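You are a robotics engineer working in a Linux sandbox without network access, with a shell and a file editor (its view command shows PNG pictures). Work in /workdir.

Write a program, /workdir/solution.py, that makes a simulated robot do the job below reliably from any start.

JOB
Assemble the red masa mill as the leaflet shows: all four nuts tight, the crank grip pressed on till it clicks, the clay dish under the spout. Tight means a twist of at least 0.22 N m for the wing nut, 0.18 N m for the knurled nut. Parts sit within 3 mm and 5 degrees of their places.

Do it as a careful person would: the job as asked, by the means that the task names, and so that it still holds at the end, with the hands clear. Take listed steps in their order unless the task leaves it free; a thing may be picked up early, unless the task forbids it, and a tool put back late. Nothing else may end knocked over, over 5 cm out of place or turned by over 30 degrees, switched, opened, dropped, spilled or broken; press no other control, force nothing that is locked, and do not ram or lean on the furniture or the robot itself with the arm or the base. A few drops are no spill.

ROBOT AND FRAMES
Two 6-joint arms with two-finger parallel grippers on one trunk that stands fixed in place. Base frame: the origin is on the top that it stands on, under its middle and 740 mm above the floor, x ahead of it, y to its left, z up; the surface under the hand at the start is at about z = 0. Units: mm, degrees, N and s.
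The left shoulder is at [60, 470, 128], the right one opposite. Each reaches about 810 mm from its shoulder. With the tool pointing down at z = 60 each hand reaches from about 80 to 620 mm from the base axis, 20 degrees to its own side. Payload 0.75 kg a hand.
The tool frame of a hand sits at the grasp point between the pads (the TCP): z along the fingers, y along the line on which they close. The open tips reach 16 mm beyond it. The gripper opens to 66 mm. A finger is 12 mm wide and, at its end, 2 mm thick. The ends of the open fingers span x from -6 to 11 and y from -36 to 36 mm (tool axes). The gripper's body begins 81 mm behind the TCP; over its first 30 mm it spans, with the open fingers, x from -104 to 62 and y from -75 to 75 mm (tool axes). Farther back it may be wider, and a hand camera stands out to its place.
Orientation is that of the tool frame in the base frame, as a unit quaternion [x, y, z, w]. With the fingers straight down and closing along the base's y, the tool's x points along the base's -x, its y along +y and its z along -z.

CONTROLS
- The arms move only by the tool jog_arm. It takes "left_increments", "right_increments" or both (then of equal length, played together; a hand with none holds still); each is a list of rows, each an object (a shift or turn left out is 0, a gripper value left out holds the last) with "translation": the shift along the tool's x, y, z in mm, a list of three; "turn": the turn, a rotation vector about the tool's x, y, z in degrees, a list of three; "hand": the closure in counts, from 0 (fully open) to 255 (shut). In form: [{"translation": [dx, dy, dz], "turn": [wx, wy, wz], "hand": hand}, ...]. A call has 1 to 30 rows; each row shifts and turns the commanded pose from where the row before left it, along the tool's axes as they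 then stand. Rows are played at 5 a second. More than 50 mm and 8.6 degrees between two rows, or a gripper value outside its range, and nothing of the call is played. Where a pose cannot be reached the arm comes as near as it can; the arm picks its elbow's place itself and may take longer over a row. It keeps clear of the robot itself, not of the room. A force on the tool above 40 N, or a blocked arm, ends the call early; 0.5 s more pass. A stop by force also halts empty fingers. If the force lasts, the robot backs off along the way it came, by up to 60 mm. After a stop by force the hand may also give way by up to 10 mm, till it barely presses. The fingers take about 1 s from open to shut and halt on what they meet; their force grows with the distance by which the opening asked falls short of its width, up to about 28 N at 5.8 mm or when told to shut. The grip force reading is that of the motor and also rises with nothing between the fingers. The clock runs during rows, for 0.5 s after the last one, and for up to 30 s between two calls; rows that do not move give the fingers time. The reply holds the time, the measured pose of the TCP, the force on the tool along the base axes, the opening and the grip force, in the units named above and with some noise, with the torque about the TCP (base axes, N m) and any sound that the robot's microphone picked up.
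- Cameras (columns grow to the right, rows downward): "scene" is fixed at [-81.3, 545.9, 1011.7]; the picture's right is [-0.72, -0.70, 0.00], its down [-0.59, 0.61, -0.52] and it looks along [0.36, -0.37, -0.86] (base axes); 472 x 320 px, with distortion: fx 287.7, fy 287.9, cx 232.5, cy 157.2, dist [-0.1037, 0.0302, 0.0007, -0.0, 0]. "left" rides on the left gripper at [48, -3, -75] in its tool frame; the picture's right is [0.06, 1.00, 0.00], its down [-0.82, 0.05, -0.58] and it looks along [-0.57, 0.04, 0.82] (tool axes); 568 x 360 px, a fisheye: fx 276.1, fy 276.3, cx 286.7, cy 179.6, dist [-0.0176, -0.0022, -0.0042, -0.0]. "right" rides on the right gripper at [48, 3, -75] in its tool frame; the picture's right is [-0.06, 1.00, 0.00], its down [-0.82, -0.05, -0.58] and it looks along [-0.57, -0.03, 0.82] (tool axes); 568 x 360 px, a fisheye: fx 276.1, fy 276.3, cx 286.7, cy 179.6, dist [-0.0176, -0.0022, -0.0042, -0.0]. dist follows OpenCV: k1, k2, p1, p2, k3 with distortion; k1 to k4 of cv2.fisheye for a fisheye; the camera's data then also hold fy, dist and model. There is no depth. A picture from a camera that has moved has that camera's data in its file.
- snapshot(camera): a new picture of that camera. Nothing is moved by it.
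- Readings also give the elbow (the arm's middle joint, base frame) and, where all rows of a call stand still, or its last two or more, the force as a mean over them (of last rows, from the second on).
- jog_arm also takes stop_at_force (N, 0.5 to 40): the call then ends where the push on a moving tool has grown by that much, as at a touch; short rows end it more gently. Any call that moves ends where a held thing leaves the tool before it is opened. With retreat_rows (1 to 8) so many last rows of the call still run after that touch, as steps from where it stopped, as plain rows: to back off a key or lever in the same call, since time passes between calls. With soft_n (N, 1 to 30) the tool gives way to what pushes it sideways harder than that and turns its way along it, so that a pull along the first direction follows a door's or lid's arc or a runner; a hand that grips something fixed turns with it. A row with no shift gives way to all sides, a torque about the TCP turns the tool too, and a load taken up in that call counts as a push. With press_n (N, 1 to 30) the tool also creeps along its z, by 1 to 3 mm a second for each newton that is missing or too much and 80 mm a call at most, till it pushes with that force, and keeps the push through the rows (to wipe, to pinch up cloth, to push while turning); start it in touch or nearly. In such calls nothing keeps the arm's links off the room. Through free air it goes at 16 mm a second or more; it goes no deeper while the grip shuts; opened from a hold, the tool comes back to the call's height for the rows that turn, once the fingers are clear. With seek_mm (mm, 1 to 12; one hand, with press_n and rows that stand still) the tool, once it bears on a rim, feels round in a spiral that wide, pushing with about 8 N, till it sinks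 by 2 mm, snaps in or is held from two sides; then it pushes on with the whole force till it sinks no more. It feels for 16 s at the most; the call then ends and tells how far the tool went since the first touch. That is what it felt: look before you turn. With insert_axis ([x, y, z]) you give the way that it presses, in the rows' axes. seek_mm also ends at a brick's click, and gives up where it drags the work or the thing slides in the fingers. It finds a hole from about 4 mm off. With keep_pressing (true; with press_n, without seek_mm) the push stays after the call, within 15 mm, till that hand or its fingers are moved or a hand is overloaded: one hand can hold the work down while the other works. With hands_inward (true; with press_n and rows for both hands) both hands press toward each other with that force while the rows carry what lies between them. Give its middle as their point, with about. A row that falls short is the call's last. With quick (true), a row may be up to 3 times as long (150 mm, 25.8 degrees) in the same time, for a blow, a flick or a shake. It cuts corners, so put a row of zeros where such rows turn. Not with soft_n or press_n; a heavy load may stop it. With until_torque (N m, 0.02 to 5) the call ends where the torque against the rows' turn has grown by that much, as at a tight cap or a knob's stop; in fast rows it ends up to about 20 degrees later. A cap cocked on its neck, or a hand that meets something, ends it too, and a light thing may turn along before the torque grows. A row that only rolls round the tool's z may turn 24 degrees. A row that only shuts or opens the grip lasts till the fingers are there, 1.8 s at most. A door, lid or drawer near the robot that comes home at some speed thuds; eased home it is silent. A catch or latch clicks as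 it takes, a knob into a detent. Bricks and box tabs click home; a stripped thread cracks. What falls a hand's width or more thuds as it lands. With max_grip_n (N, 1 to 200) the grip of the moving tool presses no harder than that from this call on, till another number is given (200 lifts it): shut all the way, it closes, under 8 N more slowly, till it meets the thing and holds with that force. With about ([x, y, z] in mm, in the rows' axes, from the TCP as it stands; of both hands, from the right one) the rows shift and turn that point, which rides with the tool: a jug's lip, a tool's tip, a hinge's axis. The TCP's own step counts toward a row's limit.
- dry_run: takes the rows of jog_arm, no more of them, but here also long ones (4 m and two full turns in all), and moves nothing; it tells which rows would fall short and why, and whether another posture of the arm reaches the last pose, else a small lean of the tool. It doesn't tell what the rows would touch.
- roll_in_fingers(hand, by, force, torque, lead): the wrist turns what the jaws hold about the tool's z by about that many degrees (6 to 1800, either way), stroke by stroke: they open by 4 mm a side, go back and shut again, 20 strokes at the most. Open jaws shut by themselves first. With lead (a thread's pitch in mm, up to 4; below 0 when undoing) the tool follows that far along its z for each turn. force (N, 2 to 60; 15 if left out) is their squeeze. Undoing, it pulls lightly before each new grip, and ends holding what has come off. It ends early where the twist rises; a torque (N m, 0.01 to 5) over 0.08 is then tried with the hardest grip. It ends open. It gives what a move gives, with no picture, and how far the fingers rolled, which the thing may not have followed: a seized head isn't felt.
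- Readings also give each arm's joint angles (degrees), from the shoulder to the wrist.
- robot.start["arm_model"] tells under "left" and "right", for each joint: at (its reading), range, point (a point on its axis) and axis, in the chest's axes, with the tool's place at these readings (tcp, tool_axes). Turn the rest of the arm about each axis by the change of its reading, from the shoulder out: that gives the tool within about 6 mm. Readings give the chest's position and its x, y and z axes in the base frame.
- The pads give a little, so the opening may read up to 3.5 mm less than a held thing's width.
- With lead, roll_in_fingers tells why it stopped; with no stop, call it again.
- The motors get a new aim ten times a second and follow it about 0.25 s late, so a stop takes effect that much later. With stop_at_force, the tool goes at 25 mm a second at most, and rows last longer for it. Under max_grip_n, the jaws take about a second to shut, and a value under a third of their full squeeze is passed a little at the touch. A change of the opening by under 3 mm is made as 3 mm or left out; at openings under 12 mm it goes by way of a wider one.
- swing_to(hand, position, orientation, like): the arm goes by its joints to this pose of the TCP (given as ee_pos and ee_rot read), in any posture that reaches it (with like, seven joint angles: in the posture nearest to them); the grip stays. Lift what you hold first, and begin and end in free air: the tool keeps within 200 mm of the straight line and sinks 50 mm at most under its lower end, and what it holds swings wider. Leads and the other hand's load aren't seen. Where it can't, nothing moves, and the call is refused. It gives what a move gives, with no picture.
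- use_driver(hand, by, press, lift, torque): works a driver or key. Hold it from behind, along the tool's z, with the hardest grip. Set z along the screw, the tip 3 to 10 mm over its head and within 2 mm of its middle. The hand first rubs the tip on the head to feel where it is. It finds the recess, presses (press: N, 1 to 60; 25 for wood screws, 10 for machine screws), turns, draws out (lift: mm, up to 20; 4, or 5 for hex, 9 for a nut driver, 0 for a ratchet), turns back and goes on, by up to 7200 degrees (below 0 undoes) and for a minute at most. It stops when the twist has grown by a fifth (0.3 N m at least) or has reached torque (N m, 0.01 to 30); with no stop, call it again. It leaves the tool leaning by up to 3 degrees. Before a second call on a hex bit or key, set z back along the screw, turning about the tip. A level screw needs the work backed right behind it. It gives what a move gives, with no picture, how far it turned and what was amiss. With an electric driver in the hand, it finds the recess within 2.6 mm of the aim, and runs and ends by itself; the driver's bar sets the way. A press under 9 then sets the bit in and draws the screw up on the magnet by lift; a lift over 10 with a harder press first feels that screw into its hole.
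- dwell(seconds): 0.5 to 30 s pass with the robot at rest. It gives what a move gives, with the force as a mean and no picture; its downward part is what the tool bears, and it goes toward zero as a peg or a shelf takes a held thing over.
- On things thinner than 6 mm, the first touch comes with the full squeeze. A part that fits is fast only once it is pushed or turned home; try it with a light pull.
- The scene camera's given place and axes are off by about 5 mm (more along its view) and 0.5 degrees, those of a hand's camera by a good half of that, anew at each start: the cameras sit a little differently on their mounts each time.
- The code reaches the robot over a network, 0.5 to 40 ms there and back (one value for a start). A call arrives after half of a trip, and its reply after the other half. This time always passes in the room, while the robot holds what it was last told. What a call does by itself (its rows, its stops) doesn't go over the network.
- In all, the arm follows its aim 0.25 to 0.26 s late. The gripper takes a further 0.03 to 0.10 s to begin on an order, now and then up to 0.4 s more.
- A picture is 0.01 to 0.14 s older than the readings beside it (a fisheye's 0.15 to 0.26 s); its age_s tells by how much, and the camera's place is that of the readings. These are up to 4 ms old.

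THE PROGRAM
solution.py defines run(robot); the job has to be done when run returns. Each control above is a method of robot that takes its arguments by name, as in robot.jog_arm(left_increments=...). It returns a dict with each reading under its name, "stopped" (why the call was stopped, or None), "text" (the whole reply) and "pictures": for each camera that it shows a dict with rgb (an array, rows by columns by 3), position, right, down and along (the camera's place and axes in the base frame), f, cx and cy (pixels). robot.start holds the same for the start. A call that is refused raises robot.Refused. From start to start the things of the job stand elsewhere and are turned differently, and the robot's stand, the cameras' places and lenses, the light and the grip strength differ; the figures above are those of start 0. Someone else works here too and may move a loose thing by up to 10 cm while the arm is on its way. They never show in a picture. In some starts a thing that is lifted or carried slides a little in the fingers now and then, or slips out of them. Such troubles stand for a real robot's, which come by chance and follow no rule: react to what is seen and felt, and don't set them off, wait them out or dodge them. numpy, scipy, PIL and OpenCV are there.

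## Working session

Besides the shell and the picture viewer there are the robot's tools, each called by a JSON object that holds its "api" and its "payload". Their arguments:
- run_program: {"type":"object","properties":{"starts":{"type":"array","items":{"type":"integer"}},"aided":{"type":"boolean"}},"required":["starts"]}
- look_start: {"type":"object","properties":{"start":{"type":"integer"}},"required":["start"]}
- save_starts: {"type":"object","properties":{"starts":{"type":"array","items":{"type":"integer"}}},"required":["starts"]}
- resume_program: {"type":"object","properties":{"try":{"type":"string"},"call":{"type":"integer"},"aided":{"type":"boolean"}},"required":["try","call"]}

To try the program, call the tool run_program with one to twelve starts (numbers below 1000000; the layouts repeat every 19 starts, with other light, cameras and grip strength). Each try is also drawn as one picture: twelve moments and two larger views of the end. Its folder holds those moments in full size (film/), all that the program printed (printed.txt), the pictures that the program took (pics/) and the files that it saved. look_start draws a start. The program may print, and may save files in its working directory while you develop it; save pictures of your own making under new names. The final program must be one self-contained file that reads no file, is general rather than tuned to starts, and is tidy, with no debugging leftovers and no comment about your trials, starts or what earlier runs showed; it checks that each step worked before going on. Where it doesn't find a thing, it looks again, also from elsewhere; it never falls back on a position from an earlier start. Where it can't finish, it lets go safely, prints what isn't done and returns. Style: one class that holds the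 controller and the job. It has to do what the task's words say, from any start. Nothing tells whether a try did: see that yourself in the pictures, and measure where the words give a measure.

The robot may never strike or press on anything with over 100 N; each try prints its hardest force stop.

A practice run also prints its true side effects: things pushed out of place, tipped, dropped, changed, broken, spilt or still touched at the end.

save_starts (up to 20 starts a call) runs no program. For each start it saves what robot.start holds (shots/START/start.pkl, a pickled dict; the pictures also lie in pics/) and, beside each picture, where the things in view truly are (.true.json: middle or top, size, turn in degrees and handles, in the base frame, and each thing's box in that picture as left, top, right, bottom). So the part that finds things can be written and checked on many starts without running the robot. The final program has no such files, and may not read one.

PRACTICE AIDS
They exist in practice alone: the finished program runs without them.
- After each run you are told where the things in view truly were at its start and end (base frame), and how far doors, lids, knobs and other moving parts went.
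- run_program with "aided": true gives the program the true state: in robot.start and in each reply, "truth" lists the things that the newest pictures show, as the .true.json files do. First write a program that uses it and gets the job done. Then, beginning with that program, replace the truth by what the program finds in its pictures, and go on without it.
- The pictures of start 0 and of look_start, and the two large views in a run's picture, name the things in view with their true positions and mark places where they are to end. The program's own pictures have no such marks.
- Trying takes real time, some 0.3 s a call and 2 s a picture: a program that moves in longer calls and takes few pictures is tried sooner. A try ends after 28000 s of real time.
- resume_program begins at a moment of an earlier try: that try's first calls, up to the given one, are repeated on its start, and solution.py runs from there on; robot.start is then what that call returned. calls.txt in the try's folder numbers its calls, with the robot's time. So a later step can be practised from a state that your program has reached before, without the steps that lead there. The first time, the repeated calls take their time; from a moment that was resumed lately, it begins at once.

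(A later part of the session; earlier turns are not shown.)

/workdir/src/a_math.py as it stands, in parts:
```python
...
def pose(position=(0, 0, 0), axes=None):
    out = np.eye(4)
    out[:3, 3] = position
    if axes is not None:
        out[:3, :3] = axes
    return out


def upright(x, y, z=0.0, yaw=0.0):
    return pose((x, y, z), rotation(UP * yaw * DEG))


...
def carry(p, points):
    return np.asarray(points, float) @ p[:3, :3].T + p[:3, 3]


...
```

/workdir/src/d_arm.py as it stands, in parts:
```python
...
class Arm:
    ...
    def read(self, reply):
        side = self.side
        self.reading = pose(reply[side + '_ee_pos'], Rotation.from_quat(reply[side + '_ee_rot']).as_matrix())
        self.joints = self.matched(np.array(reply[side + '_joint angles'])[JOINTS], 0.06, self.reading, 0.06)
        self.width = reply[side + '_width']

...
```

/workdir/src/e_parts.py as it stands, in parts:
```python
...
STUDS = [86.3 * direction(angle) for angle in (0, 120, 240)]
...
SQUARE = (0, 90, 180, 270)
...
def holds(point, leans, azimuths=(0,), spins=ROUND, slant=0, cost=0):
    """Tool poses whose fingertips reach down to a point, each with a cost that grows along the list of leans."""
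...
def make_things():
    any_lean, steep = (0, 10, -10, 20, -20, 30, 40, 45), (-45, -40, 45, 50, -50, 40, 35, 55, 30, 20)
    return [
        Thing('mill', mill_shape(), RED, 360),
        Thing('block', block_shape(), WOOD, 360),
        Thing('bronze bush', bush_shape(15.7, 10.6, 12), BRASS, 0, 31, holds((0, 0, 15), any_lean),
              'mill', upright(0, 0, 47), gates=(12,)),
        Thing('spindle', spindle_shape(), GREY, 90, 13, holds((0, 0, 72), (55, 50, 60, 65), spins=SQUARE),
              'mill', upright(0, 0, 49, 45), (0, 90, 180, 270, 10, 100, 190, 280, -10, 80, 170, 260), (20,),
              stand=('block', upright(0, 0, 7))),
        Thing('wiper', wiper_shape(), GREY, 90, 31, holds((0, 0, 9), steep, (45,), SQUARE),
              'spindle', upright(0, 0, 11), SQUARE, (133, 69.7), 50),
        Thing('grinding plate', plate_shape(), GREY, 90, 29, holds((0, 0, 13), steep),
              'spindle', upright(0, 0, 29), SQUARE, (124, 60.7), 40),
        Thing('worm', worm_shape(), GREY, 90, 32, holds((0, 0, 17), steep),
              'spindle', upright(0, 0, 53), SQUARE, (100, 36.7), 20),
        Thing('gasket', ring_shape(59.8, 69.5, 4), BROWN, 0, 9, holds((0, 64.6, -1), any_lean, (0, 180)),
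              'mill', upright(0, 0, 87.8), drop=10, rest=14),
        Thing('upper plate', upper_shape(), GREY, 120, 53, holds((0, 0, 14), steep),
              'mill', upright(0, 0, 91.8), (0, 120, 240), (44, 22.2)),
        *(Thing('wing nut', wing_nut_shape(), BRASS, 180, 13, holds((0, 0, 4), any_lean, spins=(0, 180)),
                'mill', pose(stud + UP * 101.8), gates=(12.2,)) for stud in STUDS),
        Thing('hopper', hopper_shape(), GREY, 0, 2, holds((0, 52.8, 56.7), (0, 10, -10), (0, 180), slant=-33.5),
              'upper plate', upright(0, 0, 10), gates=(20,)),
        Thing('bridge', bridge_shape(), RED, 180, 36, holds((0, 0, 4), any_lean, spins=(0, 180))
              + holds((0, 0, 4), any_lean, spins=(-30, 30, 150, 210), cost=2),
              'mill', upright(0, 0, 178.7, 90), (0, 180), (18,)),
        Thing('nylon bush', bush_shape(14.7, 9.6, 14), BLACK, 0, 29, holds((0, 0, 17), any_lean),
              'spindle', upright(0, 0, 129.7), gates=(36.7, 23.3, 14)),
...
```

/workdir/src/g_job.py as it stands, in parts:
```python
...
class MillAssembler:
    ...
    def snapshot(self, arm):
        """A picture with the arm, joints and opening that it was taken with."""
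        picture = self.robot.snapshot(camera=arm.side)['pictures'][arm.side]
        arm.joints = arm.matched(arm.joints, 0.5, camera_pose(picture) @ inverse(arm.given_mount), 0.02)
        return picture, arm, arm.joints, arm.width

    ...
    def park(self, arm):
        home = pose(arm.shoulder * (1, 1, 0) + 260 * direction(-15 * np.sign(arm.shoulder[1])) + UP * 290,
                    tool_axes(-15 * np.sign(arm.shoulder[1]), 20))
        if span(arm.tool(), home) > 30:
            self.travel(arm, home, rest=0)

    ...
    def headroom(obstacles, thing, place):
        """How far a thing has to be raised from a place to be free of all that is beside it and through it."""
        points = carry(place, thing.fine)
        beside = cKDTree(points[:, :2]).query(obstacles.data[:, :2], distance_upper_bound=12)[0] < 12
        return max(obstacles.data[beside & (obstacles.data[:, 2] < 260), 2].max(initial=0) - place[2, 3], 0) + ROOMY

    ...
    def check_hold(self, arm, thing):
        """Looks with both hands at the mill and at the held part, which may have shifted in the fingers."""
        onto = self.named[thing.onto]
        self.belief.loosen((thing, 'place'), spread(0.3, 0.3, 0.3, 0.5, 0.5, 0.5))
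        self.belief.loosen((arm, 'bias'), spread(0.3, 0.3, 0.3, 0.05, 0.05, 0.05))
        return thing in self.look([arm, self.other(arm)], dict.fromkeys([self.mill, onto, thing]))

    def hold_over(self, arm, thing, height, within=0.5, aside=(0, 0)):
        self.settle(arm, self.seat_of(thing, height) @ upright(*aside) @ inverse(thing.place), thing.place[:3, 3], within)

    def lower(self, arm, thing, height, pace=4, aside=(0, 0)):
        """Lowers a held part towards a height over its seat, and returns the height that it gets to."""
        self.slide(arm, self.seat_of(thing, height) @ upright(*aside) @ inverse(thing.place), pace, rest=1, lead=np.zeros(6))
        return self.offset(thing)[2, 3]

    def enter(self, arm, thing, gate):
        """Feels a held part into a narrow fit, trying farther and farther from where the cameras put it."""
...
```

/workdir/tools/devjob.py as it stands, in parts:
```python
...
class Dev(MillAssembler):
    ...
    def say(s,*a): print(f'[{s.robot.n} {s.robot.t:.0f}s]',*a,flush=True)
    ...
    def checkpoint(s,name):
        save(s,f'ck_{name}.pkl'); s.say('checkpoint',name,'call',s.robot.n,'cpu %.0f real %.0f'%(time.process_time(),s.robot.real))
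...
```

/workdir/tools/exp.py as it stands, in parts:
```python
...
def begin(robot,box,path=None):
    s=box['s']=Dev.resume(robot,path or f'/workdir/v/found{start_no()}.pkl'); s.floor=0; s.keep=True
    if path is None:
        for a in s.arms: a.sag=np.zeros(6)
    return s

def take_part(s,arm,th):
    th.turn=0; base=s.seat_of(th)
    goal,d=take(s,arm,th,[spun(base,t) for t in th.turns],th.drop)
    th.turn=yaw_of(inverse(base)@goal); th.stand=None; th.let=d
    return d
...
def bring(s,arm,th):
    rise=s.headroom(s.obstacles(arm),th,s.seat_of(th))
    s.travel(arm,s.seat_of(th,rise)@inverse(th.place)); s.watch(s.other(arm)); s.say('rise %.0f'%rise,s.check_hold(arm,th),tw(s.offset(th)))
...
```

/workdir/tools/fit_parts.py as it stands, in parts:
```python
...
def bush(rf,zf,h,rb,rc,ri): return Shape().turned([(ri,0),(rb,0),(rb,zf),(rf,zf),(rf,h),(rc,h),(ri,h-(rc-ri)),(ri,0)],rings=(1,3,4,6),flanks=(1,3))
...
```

View /workdir/v/a.png

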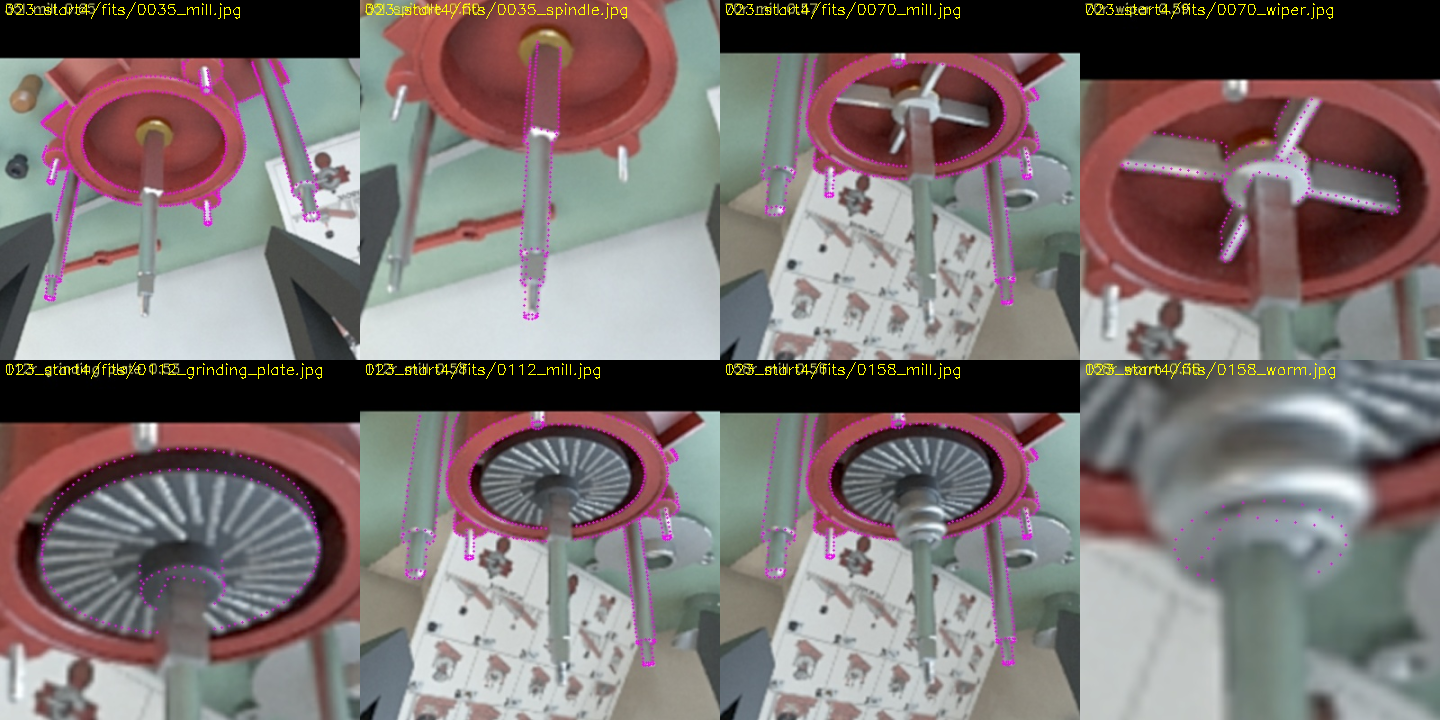

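```bash
cd /workdir; python - <<'EOF'
p='src/e_parts.py'; s=open(p).read()
s=s.replace("upright(0, 0, 11), SQUARE, (133, 69.7), 50)","upright(0, 0, 13.5), SQUARE, (131, 65.5), 50)")
s=s.replace("upright(0, 0, 29), SQUARE, (124, 60.7), 40)","upright(0, 0, 31.5), SQUARE, (122, 56.5), 40)")
s=s.replace("upright(0, 0, 53), SQUARE, (100, 36.7), 20)","upright(0, 0, 55.5), SQUARE, (98, 32.5), 20)")
s=s.replace("'mill', upright(0, 0, 47), gates=(12,)","'mill', upright(0, 0, 48.5), gates=(12,)").replace("80, 170, 260), (20,),","80, 170, 260), (21.5,),")
s=s.replace("(0, 120, 240), (44, 22.2))","(0, 120, 240), (47, 22.2))")
open(p,'w').write(s)
p='src/g_job.py'; s=open(p).read()
s=s.replace("        points = carry(place, thing.fine)\n        beside","        points = np.vstack([carry(place, thing.fine), place[:3, 3]])\n        beside")
open(p,'w').write(s)
EOF
```

```text
(no output)
```

{"api": "resume_program", "payload": {"try": "023_start4", "call": 229, "aided": true}}

```text
start 4: the program ran to its end; ended at 467 s after 73 calls; force stops 0; side effects: none; picture: runs/025_start4/film.png
truly, at the start (base frame, mm): bronze bush middle [342.0, -54.0, 11.0], turned -79.0 degrees; mill spindle middle [166.0, -300.0, 98.0], turned -64.0 degrees; masa wiper middle [247.0, 170.0, 9.0], turned -13.0 degrees; grinding plate middle [284.0, 328.0, 12.0], turned -93.0 degrees; corn hopper middle [456.0, 579.0, 35.0], turned -81.0 degrees; feed worm middle [304.0, -121.0, 17.0], turned -96.0 degrees; ring gasket middle [243.0, 505.0, 16.0], turned -89.0 degrees; upper plate middle [452.0, 352.0, 15.0], turned -90.0 degrees; bearing bridge middle [616.0, -201.0, 7.0], turned -98.0 degrees; nylon bush middle [363.0, -104.0, 12.0], turned -92.0 degrees; mill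 crank middle [490.0, -90.0, 15.0], turned -96.0 degrees; crank washer middle [144.0, -256.0, 39.0], turned -64.0 degrees; clay dish middle [340.0, -288.0, 19.0], turned -94.0 degrees; wing nut middle [187.0, -24.0, 10.0], turned -51.0 degrees; wing nut middle [130.0, -29.0, 10.0], turned -34.0 degrees; wing nut middle [226.0, -111.0, 10.0], turned -18.0 degrees
truly, at the end (base frame, mm): mill spindle middle [395.0, 90.0, 140.0], turned 120.0 degrees; grinding plate middle [395.0, 90.0, 93.0], turned -147.0 degrees; corn hopper middle [456.0, 579.0, 35.0], turned -81.0 degrees; feed worm middle [395.0, 90.0, 122.0], turned -61.0 degrees; upper plate middle [389.0, 79.0, 109.0], turned 150.0 degrees; bearing bridge middle [616.0, -201.0, 7.0], turned -98.0 degrees; nylon bush middle [363.0, -104.0, 12.0], turned -92.0 degrees; mill crank middle [490.0, -90.0, 15.0], turned -96.0 degrees; crank washer middle [144.0, -254.0, 39.0], turned -64.0 degrees; clay dish middle [340.0, -288.0, 19.0], turned -94.0 degrees; wing nut middle [187.0, -24.0, 10.0], turned -51.0 degrees; wing nut middle [130.0, -29.0, 10.0], turned -34.0 degrees; wing nut middle [226.0, -111.0, 10.0], turned -18.0 degrees; knurled nut middle [226.0, 73.0, 9.0], turned -86.0 degrees; crank grip middle [302.0, 1.0, 21.0], turned -106.0 degrees; spindle block middle [156.0, -279.0, 19.0], turned -64.0 degrees
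bronze bush [  0.2   0.   47.7   0.   -0.  180. ]
spindle [  0.   -0.4  48.7  -0.   -0.  124.4]
wiper [ 0.3 -0.5 60.7  0.1  0.1 33.8]
grinding plate [ 0.2 -0.5 78.8  0.   0.  34.5]
worm [  0.   -0.5 101.6  -0.   -0.1 124.4]
[1 366s] gasket left cost 5.5 -20@165 -> -20@60 drop 8.0
[4 376s]  seen [ 0.5 -0.2 -0.8 -0.1 -0.  -0. ]
[11 384s]  held w 7.0 [ 4.8 -1.8  0.   0.6 -0.5 -0.1]
[15 392s] rise 159 True [  0.   -0.3 160.2  -0.    0.7   0.1]
[23 404s]   lower 8.0 [-0.1 -0.2  8.1  0.  -0.1 -0.4] -> [-0.4 -0.   8.1 -0.1  0.   0. ] [-2.   4.3 -0.7]
[23 404s] seat [-0.4 -0.   8.1 -0.1  0.   0. ] [-2.   4.3 -0.7]
[24 405s] let go 15.0
[27 407s] look 2 [-0.7  0.5  0.8  0.2  0.   0. ] {'tilt': 0}
[27 407s] checkpoint gasket call 27 cpu 8 real 61
[28 411s] upper plate left cost 1.3 -45@105 -> -45@-15 drop 0.0
[31 419s]  seen [ 0.4  0.5 -1.5  0.   0.2  0.2]
[37 426s]  held w 55.3 [-0.1  0.  -0.4 -0.4 -0.2 -0.2]
[41 436s] rise 155 True [  2.6  -2.5 142.9  -1.3   0.9   0.2]
[58 455s]   lower 40 [ 0.3 -0.  50.4  0.2 -0.6 -0.1] -> [-1.8 -2.5 39.  -0.1 -0.2  0.2] [ 0.4  0.2 -3.2]
[68 464s]   lower 15.2 [ 0.2  0.  25.7  0.2 -0.6  0. ] -> [ 0.3 -0.3 15.2 -0.1 -0.1  0.2] [ 0.5 -0.2 -4.3]
[69 465s]   lower -2.0 [ 0.3 -0.3 15.2 -0.1 -0.1  0.2] -> [ 0.7  0.3  0.7  0.3 -0.1 -0.1] [-3.1  0.9  1.9]
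[69 465s] seat [ 0.7  0.3  0.7  0.3 -0.1 -0.1] [-3.1  0.9  1.9]
[70 466s] let go 63.3
[73 467s] look 2 [ 0.5 -0.4  1.  -0.1 -0.1  0.2] {'tilt': 0}
[73 467s] checkpoint upper call 73 cpu 12 real 154
```

```bash
cd /workdir
python - <<'EOF'
p='src/e_parts.py'; s=open(p).read()
s=s.replace("BRASS, 180, 13, holds((0, 0, 4), any_lean, spins=(0, 180)),","BRASS, 180, 32, holds((0, 0, 7), any_lean, spins=(90, 270)),")
open(p,'w').write(s)
EOF
cat > solution.py <<'EOF'
exec(open('/workdir/tools/exp.py').read(),globals())
@guard
def run(robot,box):
    s=begin(robot,box,'/workdir/runs/025_start4/ck_upper.pkl')
    L,R=s.arms; arm=L
    nuts=[t for t in s.things if t.name=='wing nut']
    th=min(nuts,key=lambda t:np.linalg.norm(t.place[:2,3]-(187,-24))); th.seat=pose(STUDS[1]+UP*102.8)
    th.grips=holds((0,0,7),(0,),spins=(90,270))
    s.park(R); d=take_part(s,arm,th); bring(s,arm,th)
    s.hold_over(arm,th,18,1); s.check_hold(arm,th); s.hold_over(arm,th,16,.4)
    s.checkpoint('nutover')
    def tr():
        r=s.robot.snapshot(camera='right')
        return [(t['middle_mm'] if 'middle_mm' in t else t) for t in r['truth'] if t['name']=='wing nut' and [v for k,v in t.items() if k.startswith('mid')][0][2]>50]
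    s.lower(arm,th,5); s.say(tr(),L.joints)
EOF
```

```text
(no output)
```

{"api": "resume_program", "payload": {"try": "025_start4", "call": 302, "aided": true}}

```text
start 4: the program ran to its end; ended at 472 s after 1 calls; force stops 0; side effects: none; picture: runs/026_start4/film.png
truly, at the start (base frame, mm): bronze bush middle [342.0, -54.0, 11.0], turned -79.0 degrees; mill spindle middle [166.0, -300.0, 98.0], turned -64.0 degrees; masa wiper middle [247.0, 170.0, 9.0], turned -13.0 degrees; grinding plate middle [284.0, 328.0, 12.0], turned -93.0 degrees; corn hopper middle [456.0, 579.0, 35.0], turned -81.0 degrees; feed worm middle [304.0, -121.0, 17.0], turned -96.0 degrees; ring gasket middle [243.0, 505.0, 16.0], turned -89.0 degrees; upper plate middle [452.0, 352.0, 15.0], turned -90.0 degrees; bearing bridge middle [616.0, -201.0, 7.0], turned -98.0 degrees; nylon bush middle [363.0, -104.0, 12.0], turned -92.0 degrees; mill crank middle [490.0, -90.0, 15.0], turned -96.0 degrees; crank washer middle [144.0, -256.0, 39.0], turned -64.0 degrees; clay dish middle [340.0, -288.0, 19.0], turned -94.0 degrees; wing nut middle [187.0, -24.0, 10.0], turned -51.0 degrees; wing nut middle [130.0, -29.0, 10.0], turned -34.0 degrees; wing nut middle [226.0, -111.0, 10.0], turned -18.0 degrees
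truly, at the end (base frame, mm): mill spindle middle [395.0, 90.0, 140.0], turned 120.0 degrees; masa wiper middle [395.0, 90.0, 72.0], turned -57.0 degrees; grinding plate middle [395.0, 90.0, 93.0], turned -147.0 degrees; corn hopper middle [456.0, 579.0, 35.0], turned -81.0 degrees; feed worm middle [395.0, 90.0, 122.0], turned -61.0 degrees; ring gasket middle [396.0, 91.0, 92.0], turned 161.0 degrees; upper plate middle [389.0, 79.0, 109.0], turned 150.0 degrees; bearing bridge middle [616.0, -201.0, 7.0], turned -98.0 degrees; nylon bush middle [363.0, -104.0, 12.0], turned -92.0 degrees; mill crank middle [490.0, -90.0, 15.0], turned -96.0 degrees; crank washer middle [144.0, -254.0, 39.0], turned -64.0 degrees; clay dish middle [340.0, -288.0, 19.0], turned -94.0 degrees; wing nut middle [187.0, -24.0, 10.0], turned -51.0 degrees; wing nut middle [130.0, -29.0, 10.0], turned -34.0 degrees; wing nut middle [226.0, -111.0, 10.0], turned -18.0 degrees; knurled nut middle [226.0, 73.0, 9.0], turned -86.0 degrees
Traceback (most recent call last):
  File "solution.py", line 9, in run
    s.park(R); d=take_part(s,arm,th); bring(s,arm,th)
                 ~~~~~~~~~^^^^^^^^^^
  File "<string>", line 35, in take_part
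  File "<string>", line 19, in take
ValueError: matmul: Input operand 1 does not have enough dimensions (has 0, gufunc core with signature (n?,k),(k,m?)->(n?,m?) requires 1)
```

```bash
cd /workdir; ls; ls src tools; wc -l src/* tools/*
```

```text
old
pics
runs
shots
solution.py
src
start0
tools
v
src:
a_math.py
b_shape.py
c_view.py
d_arm.py
e_parts.py
f_plan.py
g_job.py

tools:
__pycache__
an6.py
an6b.py
an6c.py
an6d.py
an6e.py
an7.py
base.py
cal6.py
cal6b.py
crop.py
dev.py
devjob.py
eng.py
exp.py
f1.py
f2.py
f3.py
f4.py
f5.py
f5sum.py
f6.py
fake.py
fit2.py
fit_finger.py
fit_mill.py
fit_parts.py
geo.py
init_mill.py
j1.py
j2.py
mont.py
mv.py
p1.py
p1sum.py
sag.py
up.py
    114 src/a_math.py
    111 src/b_shape.py
    224 src/c_view.py
    177 src/d_arm.py
    199 src/e_parts.py
     84 src/f_plan.py
    643 src/g_job.py
      0 tools/__pycache__
     39 tools/an6.py
     61 tools/an6b.py
      5 tools/an6c.py
     13 tools/an6d.py
     14 tools/an6e.py
     10 tools/an7.py
     75 tools/base.py
     19 tools/cal6.py
     60 tools/cal6b.py
     13 tools/crop.py
     29 tools/dev.py
     76 tools/devjob.py
     83 tools/eng.py
     55 tools/exp.py
      8 tools/f1.py
     41 tools/f2.py
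     30 tools/f3.py
     22 tools/f4.py
     26 tools/f5.py
     10 tools/f5sum.py
     12 tools/f6.py
     28 tools/fake.py
      6 tools/fit2.py
     49 tools/fit_finger.py
     31 tools/fit_mill.py
    102 tools/fit_parts.py
     36 tools/geo.py
     28 tools/init_mill.py
     23 tools/j1.py
     14 tools/j2.py
     13 tools/mont.py
      6 tools/mv.py
     30 tools/p1.py
     12 tools/p1sum.py
     30 tools/sag.py
      6 tools/up.py
   2667 total
```

```bash
cd /workdir; cat src/a_math.py src/b_shape.py src/c_view.py
```

```text
import dataclasses
import functools
import itertools

import cv2
import numpy as np
from scipy.spatial import ConvexHull, cKDTree
from scipy.spatial.transform import Rotation

# ----------------------------------------------------------------------------------------------
# Poses: 4 x 4 matrices in millimetres. A twist is a shift (mm) and a rotation vector (rad).
# ----------------------------------------------------------------------------------------------

UP = np.array([0.0, 0.0, 1.0])
DEG = np.pi / 180


def rotation(vector):
    return cv2.Rodrigues(np.asarray(vector, float))[0]


def rotation_vector(matrix):
    return Rotation.from_matrix(matrix[:3, :3]).as_rotvec()


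def pose(position=(0, 0, 0), axes=None):
    out = np.eye(4)
    out[:3, 3] = position
    if axes is not None:
        out[:3, :3] = axes
    return out


def upright(x, y, z=0.0, yaw=0.0):
    return pose((x, y, z), rotation(UP * yaw * DEG))


def inverse(p):
    return pose(-p[:3, :3].T @ p[:3, 3], p[:3, :3].T)


def carry(p, points):
    return np.asarray(points, float) @ p[:3, :3].T + p[:3, 3]


def shifted(p, shift):
    return pose(p[:3, 3] + shift, p[:3, :3])


def raised(p, height):
    return shifted(p, UP * height)


def spun(p, angle):
    """The pose turned about its own z axis."""
    return p @ upright(0, 0, 0, angle)


def from_twist(twist):
    return pose(twist[:3], rotation(twist[3:]))


def to_twist(p):
    return np.r_[p[:3, 3], rotation_vector(p)]


def adjoint(p):
    """Takes a twist from the frame p to its parent."""
    out = np.zeros((6, 6))
    out[:3, :3] = out[3:, 3:] = p[:3, :3]
    out[:3, 3:] = np.cross(p[:3, 3], p[:3, :3].T).T
    return out


def spread(*sigmas):
    """Covariance of a twist from three spreads in mm and three in degrees."""
    return np.diag(np.r_[sigmas[:3], np.multiply(sigmas[3:], DEG)] ** 2)


def unit(vectors):
    vectors = np.asarray(vectors, float)
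    return vectors / (np.linalg.norm(vectors, axis=-1, keepdims=True) + 1e-12)


def wrap(angle, period=360.0):
    return (angle + period / 2) % period - period / 2


def yaw_of(p):
    return np.degrees(np.arctan2(p[1, 0] - p[0, 1], p[0, 0] + p[1, 1]))


def tilt_of(p):
    return np.degrees(np.arccos(np.clip(p[2, 2], -1, 1)))


def heading(vector):
    return np.degrees(np.arctan2(vector[1], vector[0]))


def direction(angle):
    return np.array([np.cos(angle * DEG), np.sin(angle * DEG), 0.0])


def tool_axes(azimuth, lean):
    """Axes of a tool that leans from straight down so that its tips point towards the azimuth."""
    return rotation(UP * azimuth * DEG) @ rotation((0, -lean * DEG, 0)) @ np.diag([-1.0, 1.0, -1.0])


def between(a, b, share):
    turn = rotation_vector(inverse(a) @ b)
    return pose(a[:3, 3] + share * (b[:3, 3] - a[:3, 3]), a[:3, :3] @ rotation(share * turn))


# ----------------------------------------------------------------------------------------------
# Shapes: what a part looks like from a given eye, and what it hides.
# ----------------------------------------------------------------------------------------------

class Shape:
    """Turned surfaces about upright axes and convex solids, with the edges that show in a picture."""

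    def __init__(self):
        self.cones, self.solids, self.rings, self.lines, self.flanks = [], [], [], [], []

    def turned(self, profile, at=(0, 0), rings=None, flanks=None):
        """A surface turned from (radius, height) corners; rings and flanks pick those that show."""
        for i, (a, b) in enumerate(zip(profile, profile[1:])):
            self.cones.append((*at, *a, *b))
            if a[1] != b[1] and (flanks is None or i in flanks):
                self.flanks.append((*at, *a, *b))
        self.rings += [(*at, *c) for i, c in enumerate(profile) if c[0] > 0 and (rings is None or i in rings)]
        return self

    def solid(self, corners):
        hull = ConvexHull(corners)
        self.solids.append((np.unique(hull.equations.round(5), axis=0), hull.points[hull.simplices]))
        return self

    def box(self, low, high, frame=None, edges='xyz'):
        frame = np.eye(4) if frame is None else frame
        self.solid(carry(frame, list(itertools.product(*zip(low, high)))))
        for axis in ('xyz'.index(name) for name in edges):
            for corner in itertools.product(*zip(low, high)):
                if corner[axis] == low[axis]:
                    end = np.array(corner, float)
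                    end[axis] = high[axis]
                    self.lines.append(carry(frame, [corner, end]))
        return self

    def path(self, *corners):
        self.lines += [np.array(pair, float) for pair in zip(corners, corners[1:])]
        return self

    def square(self, side, z):
        h = side / 2
        return self.path((h, h, z), (-h, h, z), (-h, -h, z), (h, -h, z), (h, h, z))

    def outline(self, eye, step):
        """Points on the edges as seen from the eye, about a step apart, and their tangents."""
        points, tangents, lines = [], [], list(self.lines)
        for x, y, r, z in self.rings:
            count = max(12, int(2 * np.pi * r / step))
            a = np.arange(count) * 2 * np.pi / count
            points.append(np.c_[x + r * np.cos(a), y + r * np.sin(a), np.full(count, z)])
            tangents.append(np.c_[-np.sin(a), np.cos(a), np.zeros(count)])
        for x, y, r0, z0, r1, z1 in self.flanks:
            away = np.hypot(eye[0] - x, eye[1] - y)
            at_eye = r0 + (r1 - r0) * (eye[2] - z0) / (z1 - z0)
            if away > abs(at_eye):
                for side in (1, -1):
                    a = np.arctan2(eye[1] - y, eye[0] - x) + side * np.arccos(at_eye / away)
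                    lines.append(np.array([(x + r * np.cos(a), y + r * np.sin(a), z) for r, z in ((r0, z0), (r1, z1))]))
        for a, b in lines:
            count = max(1, int(np.linalg.norm(b - a) / step))
            points.append(a + np.outer((np.arange(count) + 0.5) / count, b - a))
            tangents.append(np.tile(unit(b - a), (count, 1)))
        return np.vstack(points), np.vstack(tangents)

    def depth(self, origins, ways, near=0.0):
        """How far each ray goes before it meets the shape (infinite where it passes by)."""
        origins, ways = np.broadcast_arrays(np.asarray(origins, np.float32), np.asarray(ways, np.float32))
        best = np.full(len(ways), np.inf, np.float32)
        with np.errstate(all='ignore'):
            for x, y, r0, z0, r1, z1 in self.cones:
                ox, oy, oz = origins[:, 0] - x, origins[:, 1] - y, origins[:, 2]
                dx, dy, dz = ways.T
                if z0 == z1:
                    t = (z0 - oz) / dz
                    r = np.hypot(ox + t * dx, oy + t * dy)
                    best = np.where((t > near) & (t < best) & (r >= min(r0, r1)) & (r <= max(r0, r1)), t, best)
                    continue
                slope = (r1 - r0) / (z1 - z0)
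                r = r0 + slope * (oz - z0)
                a = dx * dx + dy * dy - (slope * dz) ** 2
                b = ox * dx + oy * dy - r * slope * dz
                root = np.sqrt(b * b - a * (ox * ox + oy * oy - r * r))
                for t in ((-b - root) / a, (-b + root) / a):
                    z = oz + t * dz
                    best = np.where((t > near) & (t < best) & (z >= min(z0, z1)) & (z <= max(z0, z1)), t, best)
            for planes, _ in self.solids:
                facing = ways @ planes[:, :3].T + 1e-9
                t = -(origins @ planes[:, :3].T + planes[:, 3]) / facing
                enter, leave = np.where(facing < 0, t, near).max(1), np.where(facing > 0, t, np.inf).min(1)
                t = np.maximum(enter, near)
                best = np.where((leave > t) & (t < best), t, best)
        return best

    def hides(self, points, eye, near=1.0):
        ways = eye - points
        return self.depth(points, unit(ways), near) < np.linalg.norm(ways, axis=1)

    def cloud(self, step):
        """Points all over the surface, about a step apart."""
        patches = []
        for x, y, r0, z0, r1, z1 in self.cones:
            a, share = np.meshgrid(np.linspace(0, 2 * np.pi, int(12 * max(r0, r1) / step) + 6),
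                                   np.linspace(0, 1, int(2 * np.hypot(r1 - r0, z1 - z0) / step) + 2))
            r = r0 + share * (r1 - r0)
            patches.append(np.dstack([x + r * np.cos(a), y + r * np.sin(a), z0 + share * (z1 - z0)]))
        for a, b, c in (triangle for _, triangles in self.solids for triangle in triangles):
            u, v = np.meshgrid(*(np.linspace(0, 1, int(2 * np.linalg.norm(side) / step) + 2) for side in (b - a, c - a)))
            patches.append((a + u[..., None] * (b - a) + v[..., None] * (c - a))[u + v <= 1])
        corners = [triangles.reshape(-1, 3) for _, triangles in self.solids]
        points = np.vstack(corners + [patch.reshape(-1, 3) for patch in patches])
        return points[np.unique(np.floor(points / step).astype(int) @ (1 << 24, 1 << 12, 1), return_index=True)[1]]


# ----------------------------------------------------------------------------------------------
# Pictures: fitting a shape's edges to those in a hand camera's picture.
# ----------------------------------------------------------------------------------------------

class Fit:
    """A pose in the camera's frame, what the edges tell about a twist of it, and how well they match."""

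    def __init__(self, place, information, pull, support, points):
        self.place, self.information, self.pull, self.support, self.points = place, information, pull, support, points

    def evidence(self, expected):
        """Information and pull on a twist of the expected pose, allowing for edges that are slightly off."""
        middle, size = self.points.mean(0), np.sqrt(self.points.var(0).sum())
        sight = (inverse(self.place)[:3, 3] - middle) * 0.2 / size
        floor = spread(0.15, 0.15, 0.15, *[0.15 / size / DEG] * 3)
        floor[:3, :3] += np.outer(sight, sight)
        about = adjoint(pose(middle))
        soften = np.linalg.inv(np.eye(6) + self.information @ about @ floor @ about.T)
        return soften @ self.information, soften @ (self.information @ to_twist(inverse(expected) @ self.place) + self.pull)


def camera_pose(picture):
    axes = np.array([picture['right'], picture['down'], picture['along']]).T
    return pose(picture['position'], Rotation.from_matrix(axes).as_matrix())


class View:
    """One fisheye picture with its edges, and the arm and joints that it was taken with."""

    def __init__(self, picture, arm, joints):
        self.arm, self.joints = arm, joints
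        self.focus = np.array([picture['f'], picture['fy']])
        self.centre = np.array([picture['cx'], picture['cy']])
        self.lens = np.array(picture['dist'], float)
        self.image = cv2.GaussianBlur(np.asarray(picture['rgb'], np.float32), (0, 0), 0.7)
        level = cv2.GaussianBlur(self.image.mean(2), (0, 0), 2)[..., None] + 20
        self.slope_x = cv2.Scharr(self.image, -1, 1, 0) / 32 / level
        self.slope_y = cv2.Scharr(self.image, -1, 0, 1) / 32 / level
        self.open = np.zeros(self.image.shape[:2], np.uint8)
        cv2.circle(self.open, tuple(int(c) for c in self.centre), 288, 1, -1)
        self.open[:2] = self.open[-2:] = self.open[:, :2] = self.open[:, -2:] = 0
        self.blurred = {}

    def eye(self):
        """The camera's pose in the base frame."""
        return self.arm.tool(self.joints) @ self.arm.mount

    def project(self, points):
        off = np.hypot(points[..., 0], points[..., 1]) + 1e-9
        t = np.arctan2(off, points[..., 2])
        bent = t * (1 + t * t * np.polyval(self.lens[::-1], np.minimum(t * t, 1.7)))
        return self.centre + self.focus * points[..., :2] * (bent / off)[..., None]

    def rays(self, pixels):
        flat = (np.atleast_2d(pixels) - self.centre) / self.focus
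        t = bent = np.linalg.norm(flat, axis=1) + 1e-9
        for _ in range(5):
            t = bent / (1 + t * t * np.polyval(self.lens[::-1], t * t))
        return np.c_[flat * (np.sin(t) / bent)[:, None], np.cos(t)]

    def spot(self, pixel, height):
        """The point at this height that a pixel shows."""
        eye = self.eye()
        ray = eye[:3, :3] @ self.rays(pixel)[0]
        return eye[:3, 3] + ray * (height - eye[2, 3]) / min(ray[2], -0.05)

    @staticmethod
    def at(image, pixels, mode=cv2.INTER_LINEAR):
        grid = np.asarray(pixels, np.float32)
        if grid.ndim == 3:
            return cv2.remap(image, grid, None, mode)
        if not len(grid):
            return np.zeros((0,) + image.shape[2:], image.dtype)
        return cv2.remap(image, grid[:, None], None, mode)[:, 0]

    def shows(self, points):
        return (self.at(self.open, self.project(points), cv2.INTER_NEAREST) > 0) & (points[..., 2] > 0)

    def cover(self, points):
        """Leaves out what lies behind a polygon of points in the camera's frame."""
        polygon = np.round(self.project(points)).astype(np.int32)
        cv2.fillPoly(self.open, [polygon], 0)
        cv2.polylines(self.open, [polygon], True, 0, 4)

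    def blot(self, points):
        """Leaves out what lies behind a dense cloud of points in the camera's frame."""
        columns, rows = np.round(self.project(points[self.shows(points)])).astype(int).T
        dots = np.zeros_like(self.open)
        dots[rows, columns] = 1
        self.open &= 1 - cv2.erode(cv2.dilate(dots, np.ones((9, 9))), np.ones((7, 7)))

    def directions(self, blur):
        """Edge strength with its doubled angle as two channels, so that clutter averages out."""
        if blur not in self.blurred:
            xx, yy, xy = ((a * b).sum(2) for a, b in ((self.slope_x, self.slope_x), (self.slope_y, self.slope_y),
                                                      (self.slope_x, self.slope_y)))
            field = np.dstack([xx - yy, 2 * xy]) * (self.open / (xx + yy + 0.05 ** 2))[..., None]
            self.blurred[blur] = cv2.GaussianBlur(field.astype(np.float32), (0, 0), blur)
        return self.blurred[blur]

    def visible(self, shape, place, others=()):
        """The points and tangents of a shape's edges that this picture would show."""
        eye = inverse(place)[:3, 3]
        points, tangents = shape.outline(eye, np.clip(np.linalg.norm(eye) / 110, 0.7, 4.0))
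        seen = self.shows(carry(place, points))
        seen[seen] = ~shape.hides(points[seen], eye)
        for other, its_place in others:
            into = inverse(its_place)
            seen[seen] = ~other.hides(carry(into @ place, points[seen]), into[:3, 3])
        return points[seen], tangents[seen]

    def normals(self, points, tangents):
        pixels = self.project(points)
        along = unit(self.project(points + 0.1 * tangents) - pixels)
        return pixels, np.stack([-along[..., 1], along[..., 0]], -1)

    def match(self, points, tangents, reach):
        """For each edge point: pixels to the picture's edge, a weight, and how a twist moves it."""
        pixels, normal = self.normals(points, tangents)
        steps = np.arange(-reach, reach + 0.01, 0.5)
        grid = pixels[:, None] + steps[None, :, None] * normal[:, None]
        x, y = (self.at(slope, grid, cv2.INTER_CUBIC) for slope in (self.slope_x, self.slope_y))
        across = np.linalg.norm(x * normal[:, None, :1] + y * normal[:, None, 1:], axis=2)
        along = np.linalg.norm(x * normal[:, None, 1:] - y * normal[:, None, :1], axis=2)
        strength = np.maximum(across - along, 0) * self.at(self.open, grid, cv2.INTER_NEAREST)
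        strength = (strength ** 2 / (strength ** 2 + 0.04 ** 2))[:, 1:-1]
        strength *= (across[:, 1:-1] >= across[:, :-2]) & (across[:, 1:-1] > across[:, 2:])
        best, each = (strength * np.exp(-2 * (steps[1:-1] / reach) ** 2)).argmax(1), np.arange(len(points))
        before, top, after = (across[each, best + i] for i in range(3))
        weight = strength[each, best]
        gap = (steps[best + 1] + 0.25 * (before - after) / np.minimum(before - 2 * top + after, -1e-9)) * (weight > 0)
        moves = ((self.project(points[:, None] + 0.05 * np.eye(3)) - pixels[:, None]) * normal[:, None]).sum(2) / 0.05
        return gap, weight, np.c_[moves, np.cross(points, moves)]

    def refine(self, points, tangents, place, expected, doubt, reaches):
        """Draws the edges onto the picture's, held back by the expected place and the doubt about it.

        The shape may be a little wider or taller than its model, so its size in the picture counts for less."""
        hold = np.linalg.inv(doubt)
        for reach in reaches:
            gap, weight, moves = self.match(carry(place, points), tangents @ place[:3, :3].T, reach)
            moves = moves @ adjoint(place)
            trust = weight / (1 + (4 * gap / reach) ** 2) ** 2
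            information, pull = moves.T @ (moves * trust[:, None]), moves.T @ (trust * gap)
            step = np.linalg.solve(information + hold, pull - hold @ to_twist(inverse(expected) @ place))
            place = place @ from_twist(step)
        gap = gap - moves @ step
        outward = np.clip((points - points.mean(0)) / (points.std(0) + 0.5), -1.5, 1.5) * moves[:, :3]
        moves = np.c_[moves, outward[:, :2].sum(1), outward[:, 2]]
        trust = trust / (1 + len(points) / 200)
        information, pull = moves.T @ (moves * trust[:, None]), moves.T @ (trust * gap)
        swelling = information[:6, 6:] @ np.linalg.inv(information[6:, 6:] + np.diag((0.15 + points.std(0)[1:] / 200) ** -2))
        return Fit(place, information[:6, :6] - swelling @ information[6:, :6], pull[:6] - swelling @ pull[6:],
                   np.mean(weight * np.exp(-0.5 * (gap / 0.7) ** 2)), points)

    def guesses(self, points, tangents, expected, doubt, keep):
        """The likeliest of many places drawn within the doubt, and how many pixels they may be off."""
        thin = slice(None, None, max(1, len(points) // 150))
        points, tangents, root = points[thin], tangents[thin], np.linalg.cholesky(doubt)
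        pixels, normal = self.normals(carry(expected, points), tangents @ expected[:3, :3].T)
        moves = np.array([self.project(carry(expected @ from_twist(0.01 * twist), points)) - pixels for twist in root.T]) / 0.01
        scatter = np.sqrt((moves ** 2).sum((0, 2)).mean())
        if scatter < 1.5:
            return [], 4
        draws = np.random.default_rng(0).normal(0, 1.3, (int(np.clip(40 * scatter ** 2, 300, 8000)), 6))
        blur = 1.0 if scatter < 8 else 2.0
        field = self.at(self.directions(blur), pixels + np.tensordot(draws, moves, 1))
        doubled = np.c_[normal[:, 0] ** 2 - normal[:, 1] ** 2, 2 * normal[:, 0] * normal[:, 1]]
        score = (field * doubled).sum(2).mean(1) - 0.002 * (draws ** 2).sum(1)
        return [expected @ from_twist(root @ draws[i]) for i in np.argsort(-score)[:keep]], 4 + 2 * blur

    def fit(self, shape, expected, doubt, others=(), keep=4):
        """Finds a shape near its expected place in the camera's frame; None if too little of it shows."""
        points, tangents = self.visible(shape, expected, others)
        if len(points) < 12:
            return None
        doubt = doubt + spread(0.2, 0.2, 0.2, 0.1, 0.1, 0.1)
        starts, reach = self.guesses(points, tangents, expected, doubt, keep)
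        best = max((self.refine(points, tangents, start, expected, doubt, (reach, reach, 4, 4, 3))
                    for start in [expected] + starts), key=lambda fit: fit.support)
        points, tangents = self.visible(shape, best.place, others)
        return self.refine(points, tangents, best.place, expected, doubt, (3, 3, 2.5)) if len(points) >= 12 else None


class Belief:
    """A Kalman filter over attributes of the arms and things: poses, or the six offsets of an arm."""

    def __init__(self, unknowns):
        self.slots = {unknown: slice(6 * i, 6 * i + 6) for i, unknown in enumerate(unknowns)}
        self.covariance = np.zeros((6 * len(unknowns),) * 2)

    def reset(self, unknown, doubt):
        slot = self.slots[unknown]
        self.covariance[slot] = self.covariance[:, slot] = 0
        self.covariance[slot, slot] = doubt

    def loosen(self, unknown, doubt):
        self.covariance[self.slots[unknown], self.slots[unknown]] += doubt

    def dependence(self, terms):
        matrix = np.zeros((6, len(self.covariance)))
        for unknown, block in terms:
            matrix[:, self.slots[unknown]] += block
        return matrix

    def doubt(self, dependence):
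        return dependence @ self.covariance @ dependence.T

    def surprise(self, dependence, information, pull):
        """By how many standard deviations this evidence would move what it is about."""
        doubt = self.doubt(dependence)
        weights = np.linalg.solve(np.eye(6) + information @ doubt, pull)
        return np.sqrt(max(weights @ doubt @ weights, 0))

    def update(self, dependence, information, pull):
        gain = self.covariance @ dependence.T @ np.linalg.inv(np.eye(6) + information @ self.doubt(dependence))
        steps, covariance = gain @ pull, self.covariance - gain @ information @ dependence @ self.covariance
        self.covariance = (covariance + covariance.T) / 2
        for (owner, name), slot in self.slots.items():
            if steps[slot].any():
                value = getattr(owner, name)
                setattr(owner, name, value + steps[slot] if value.ndim == 1 else value @ from_twist(steps[slot]))
```

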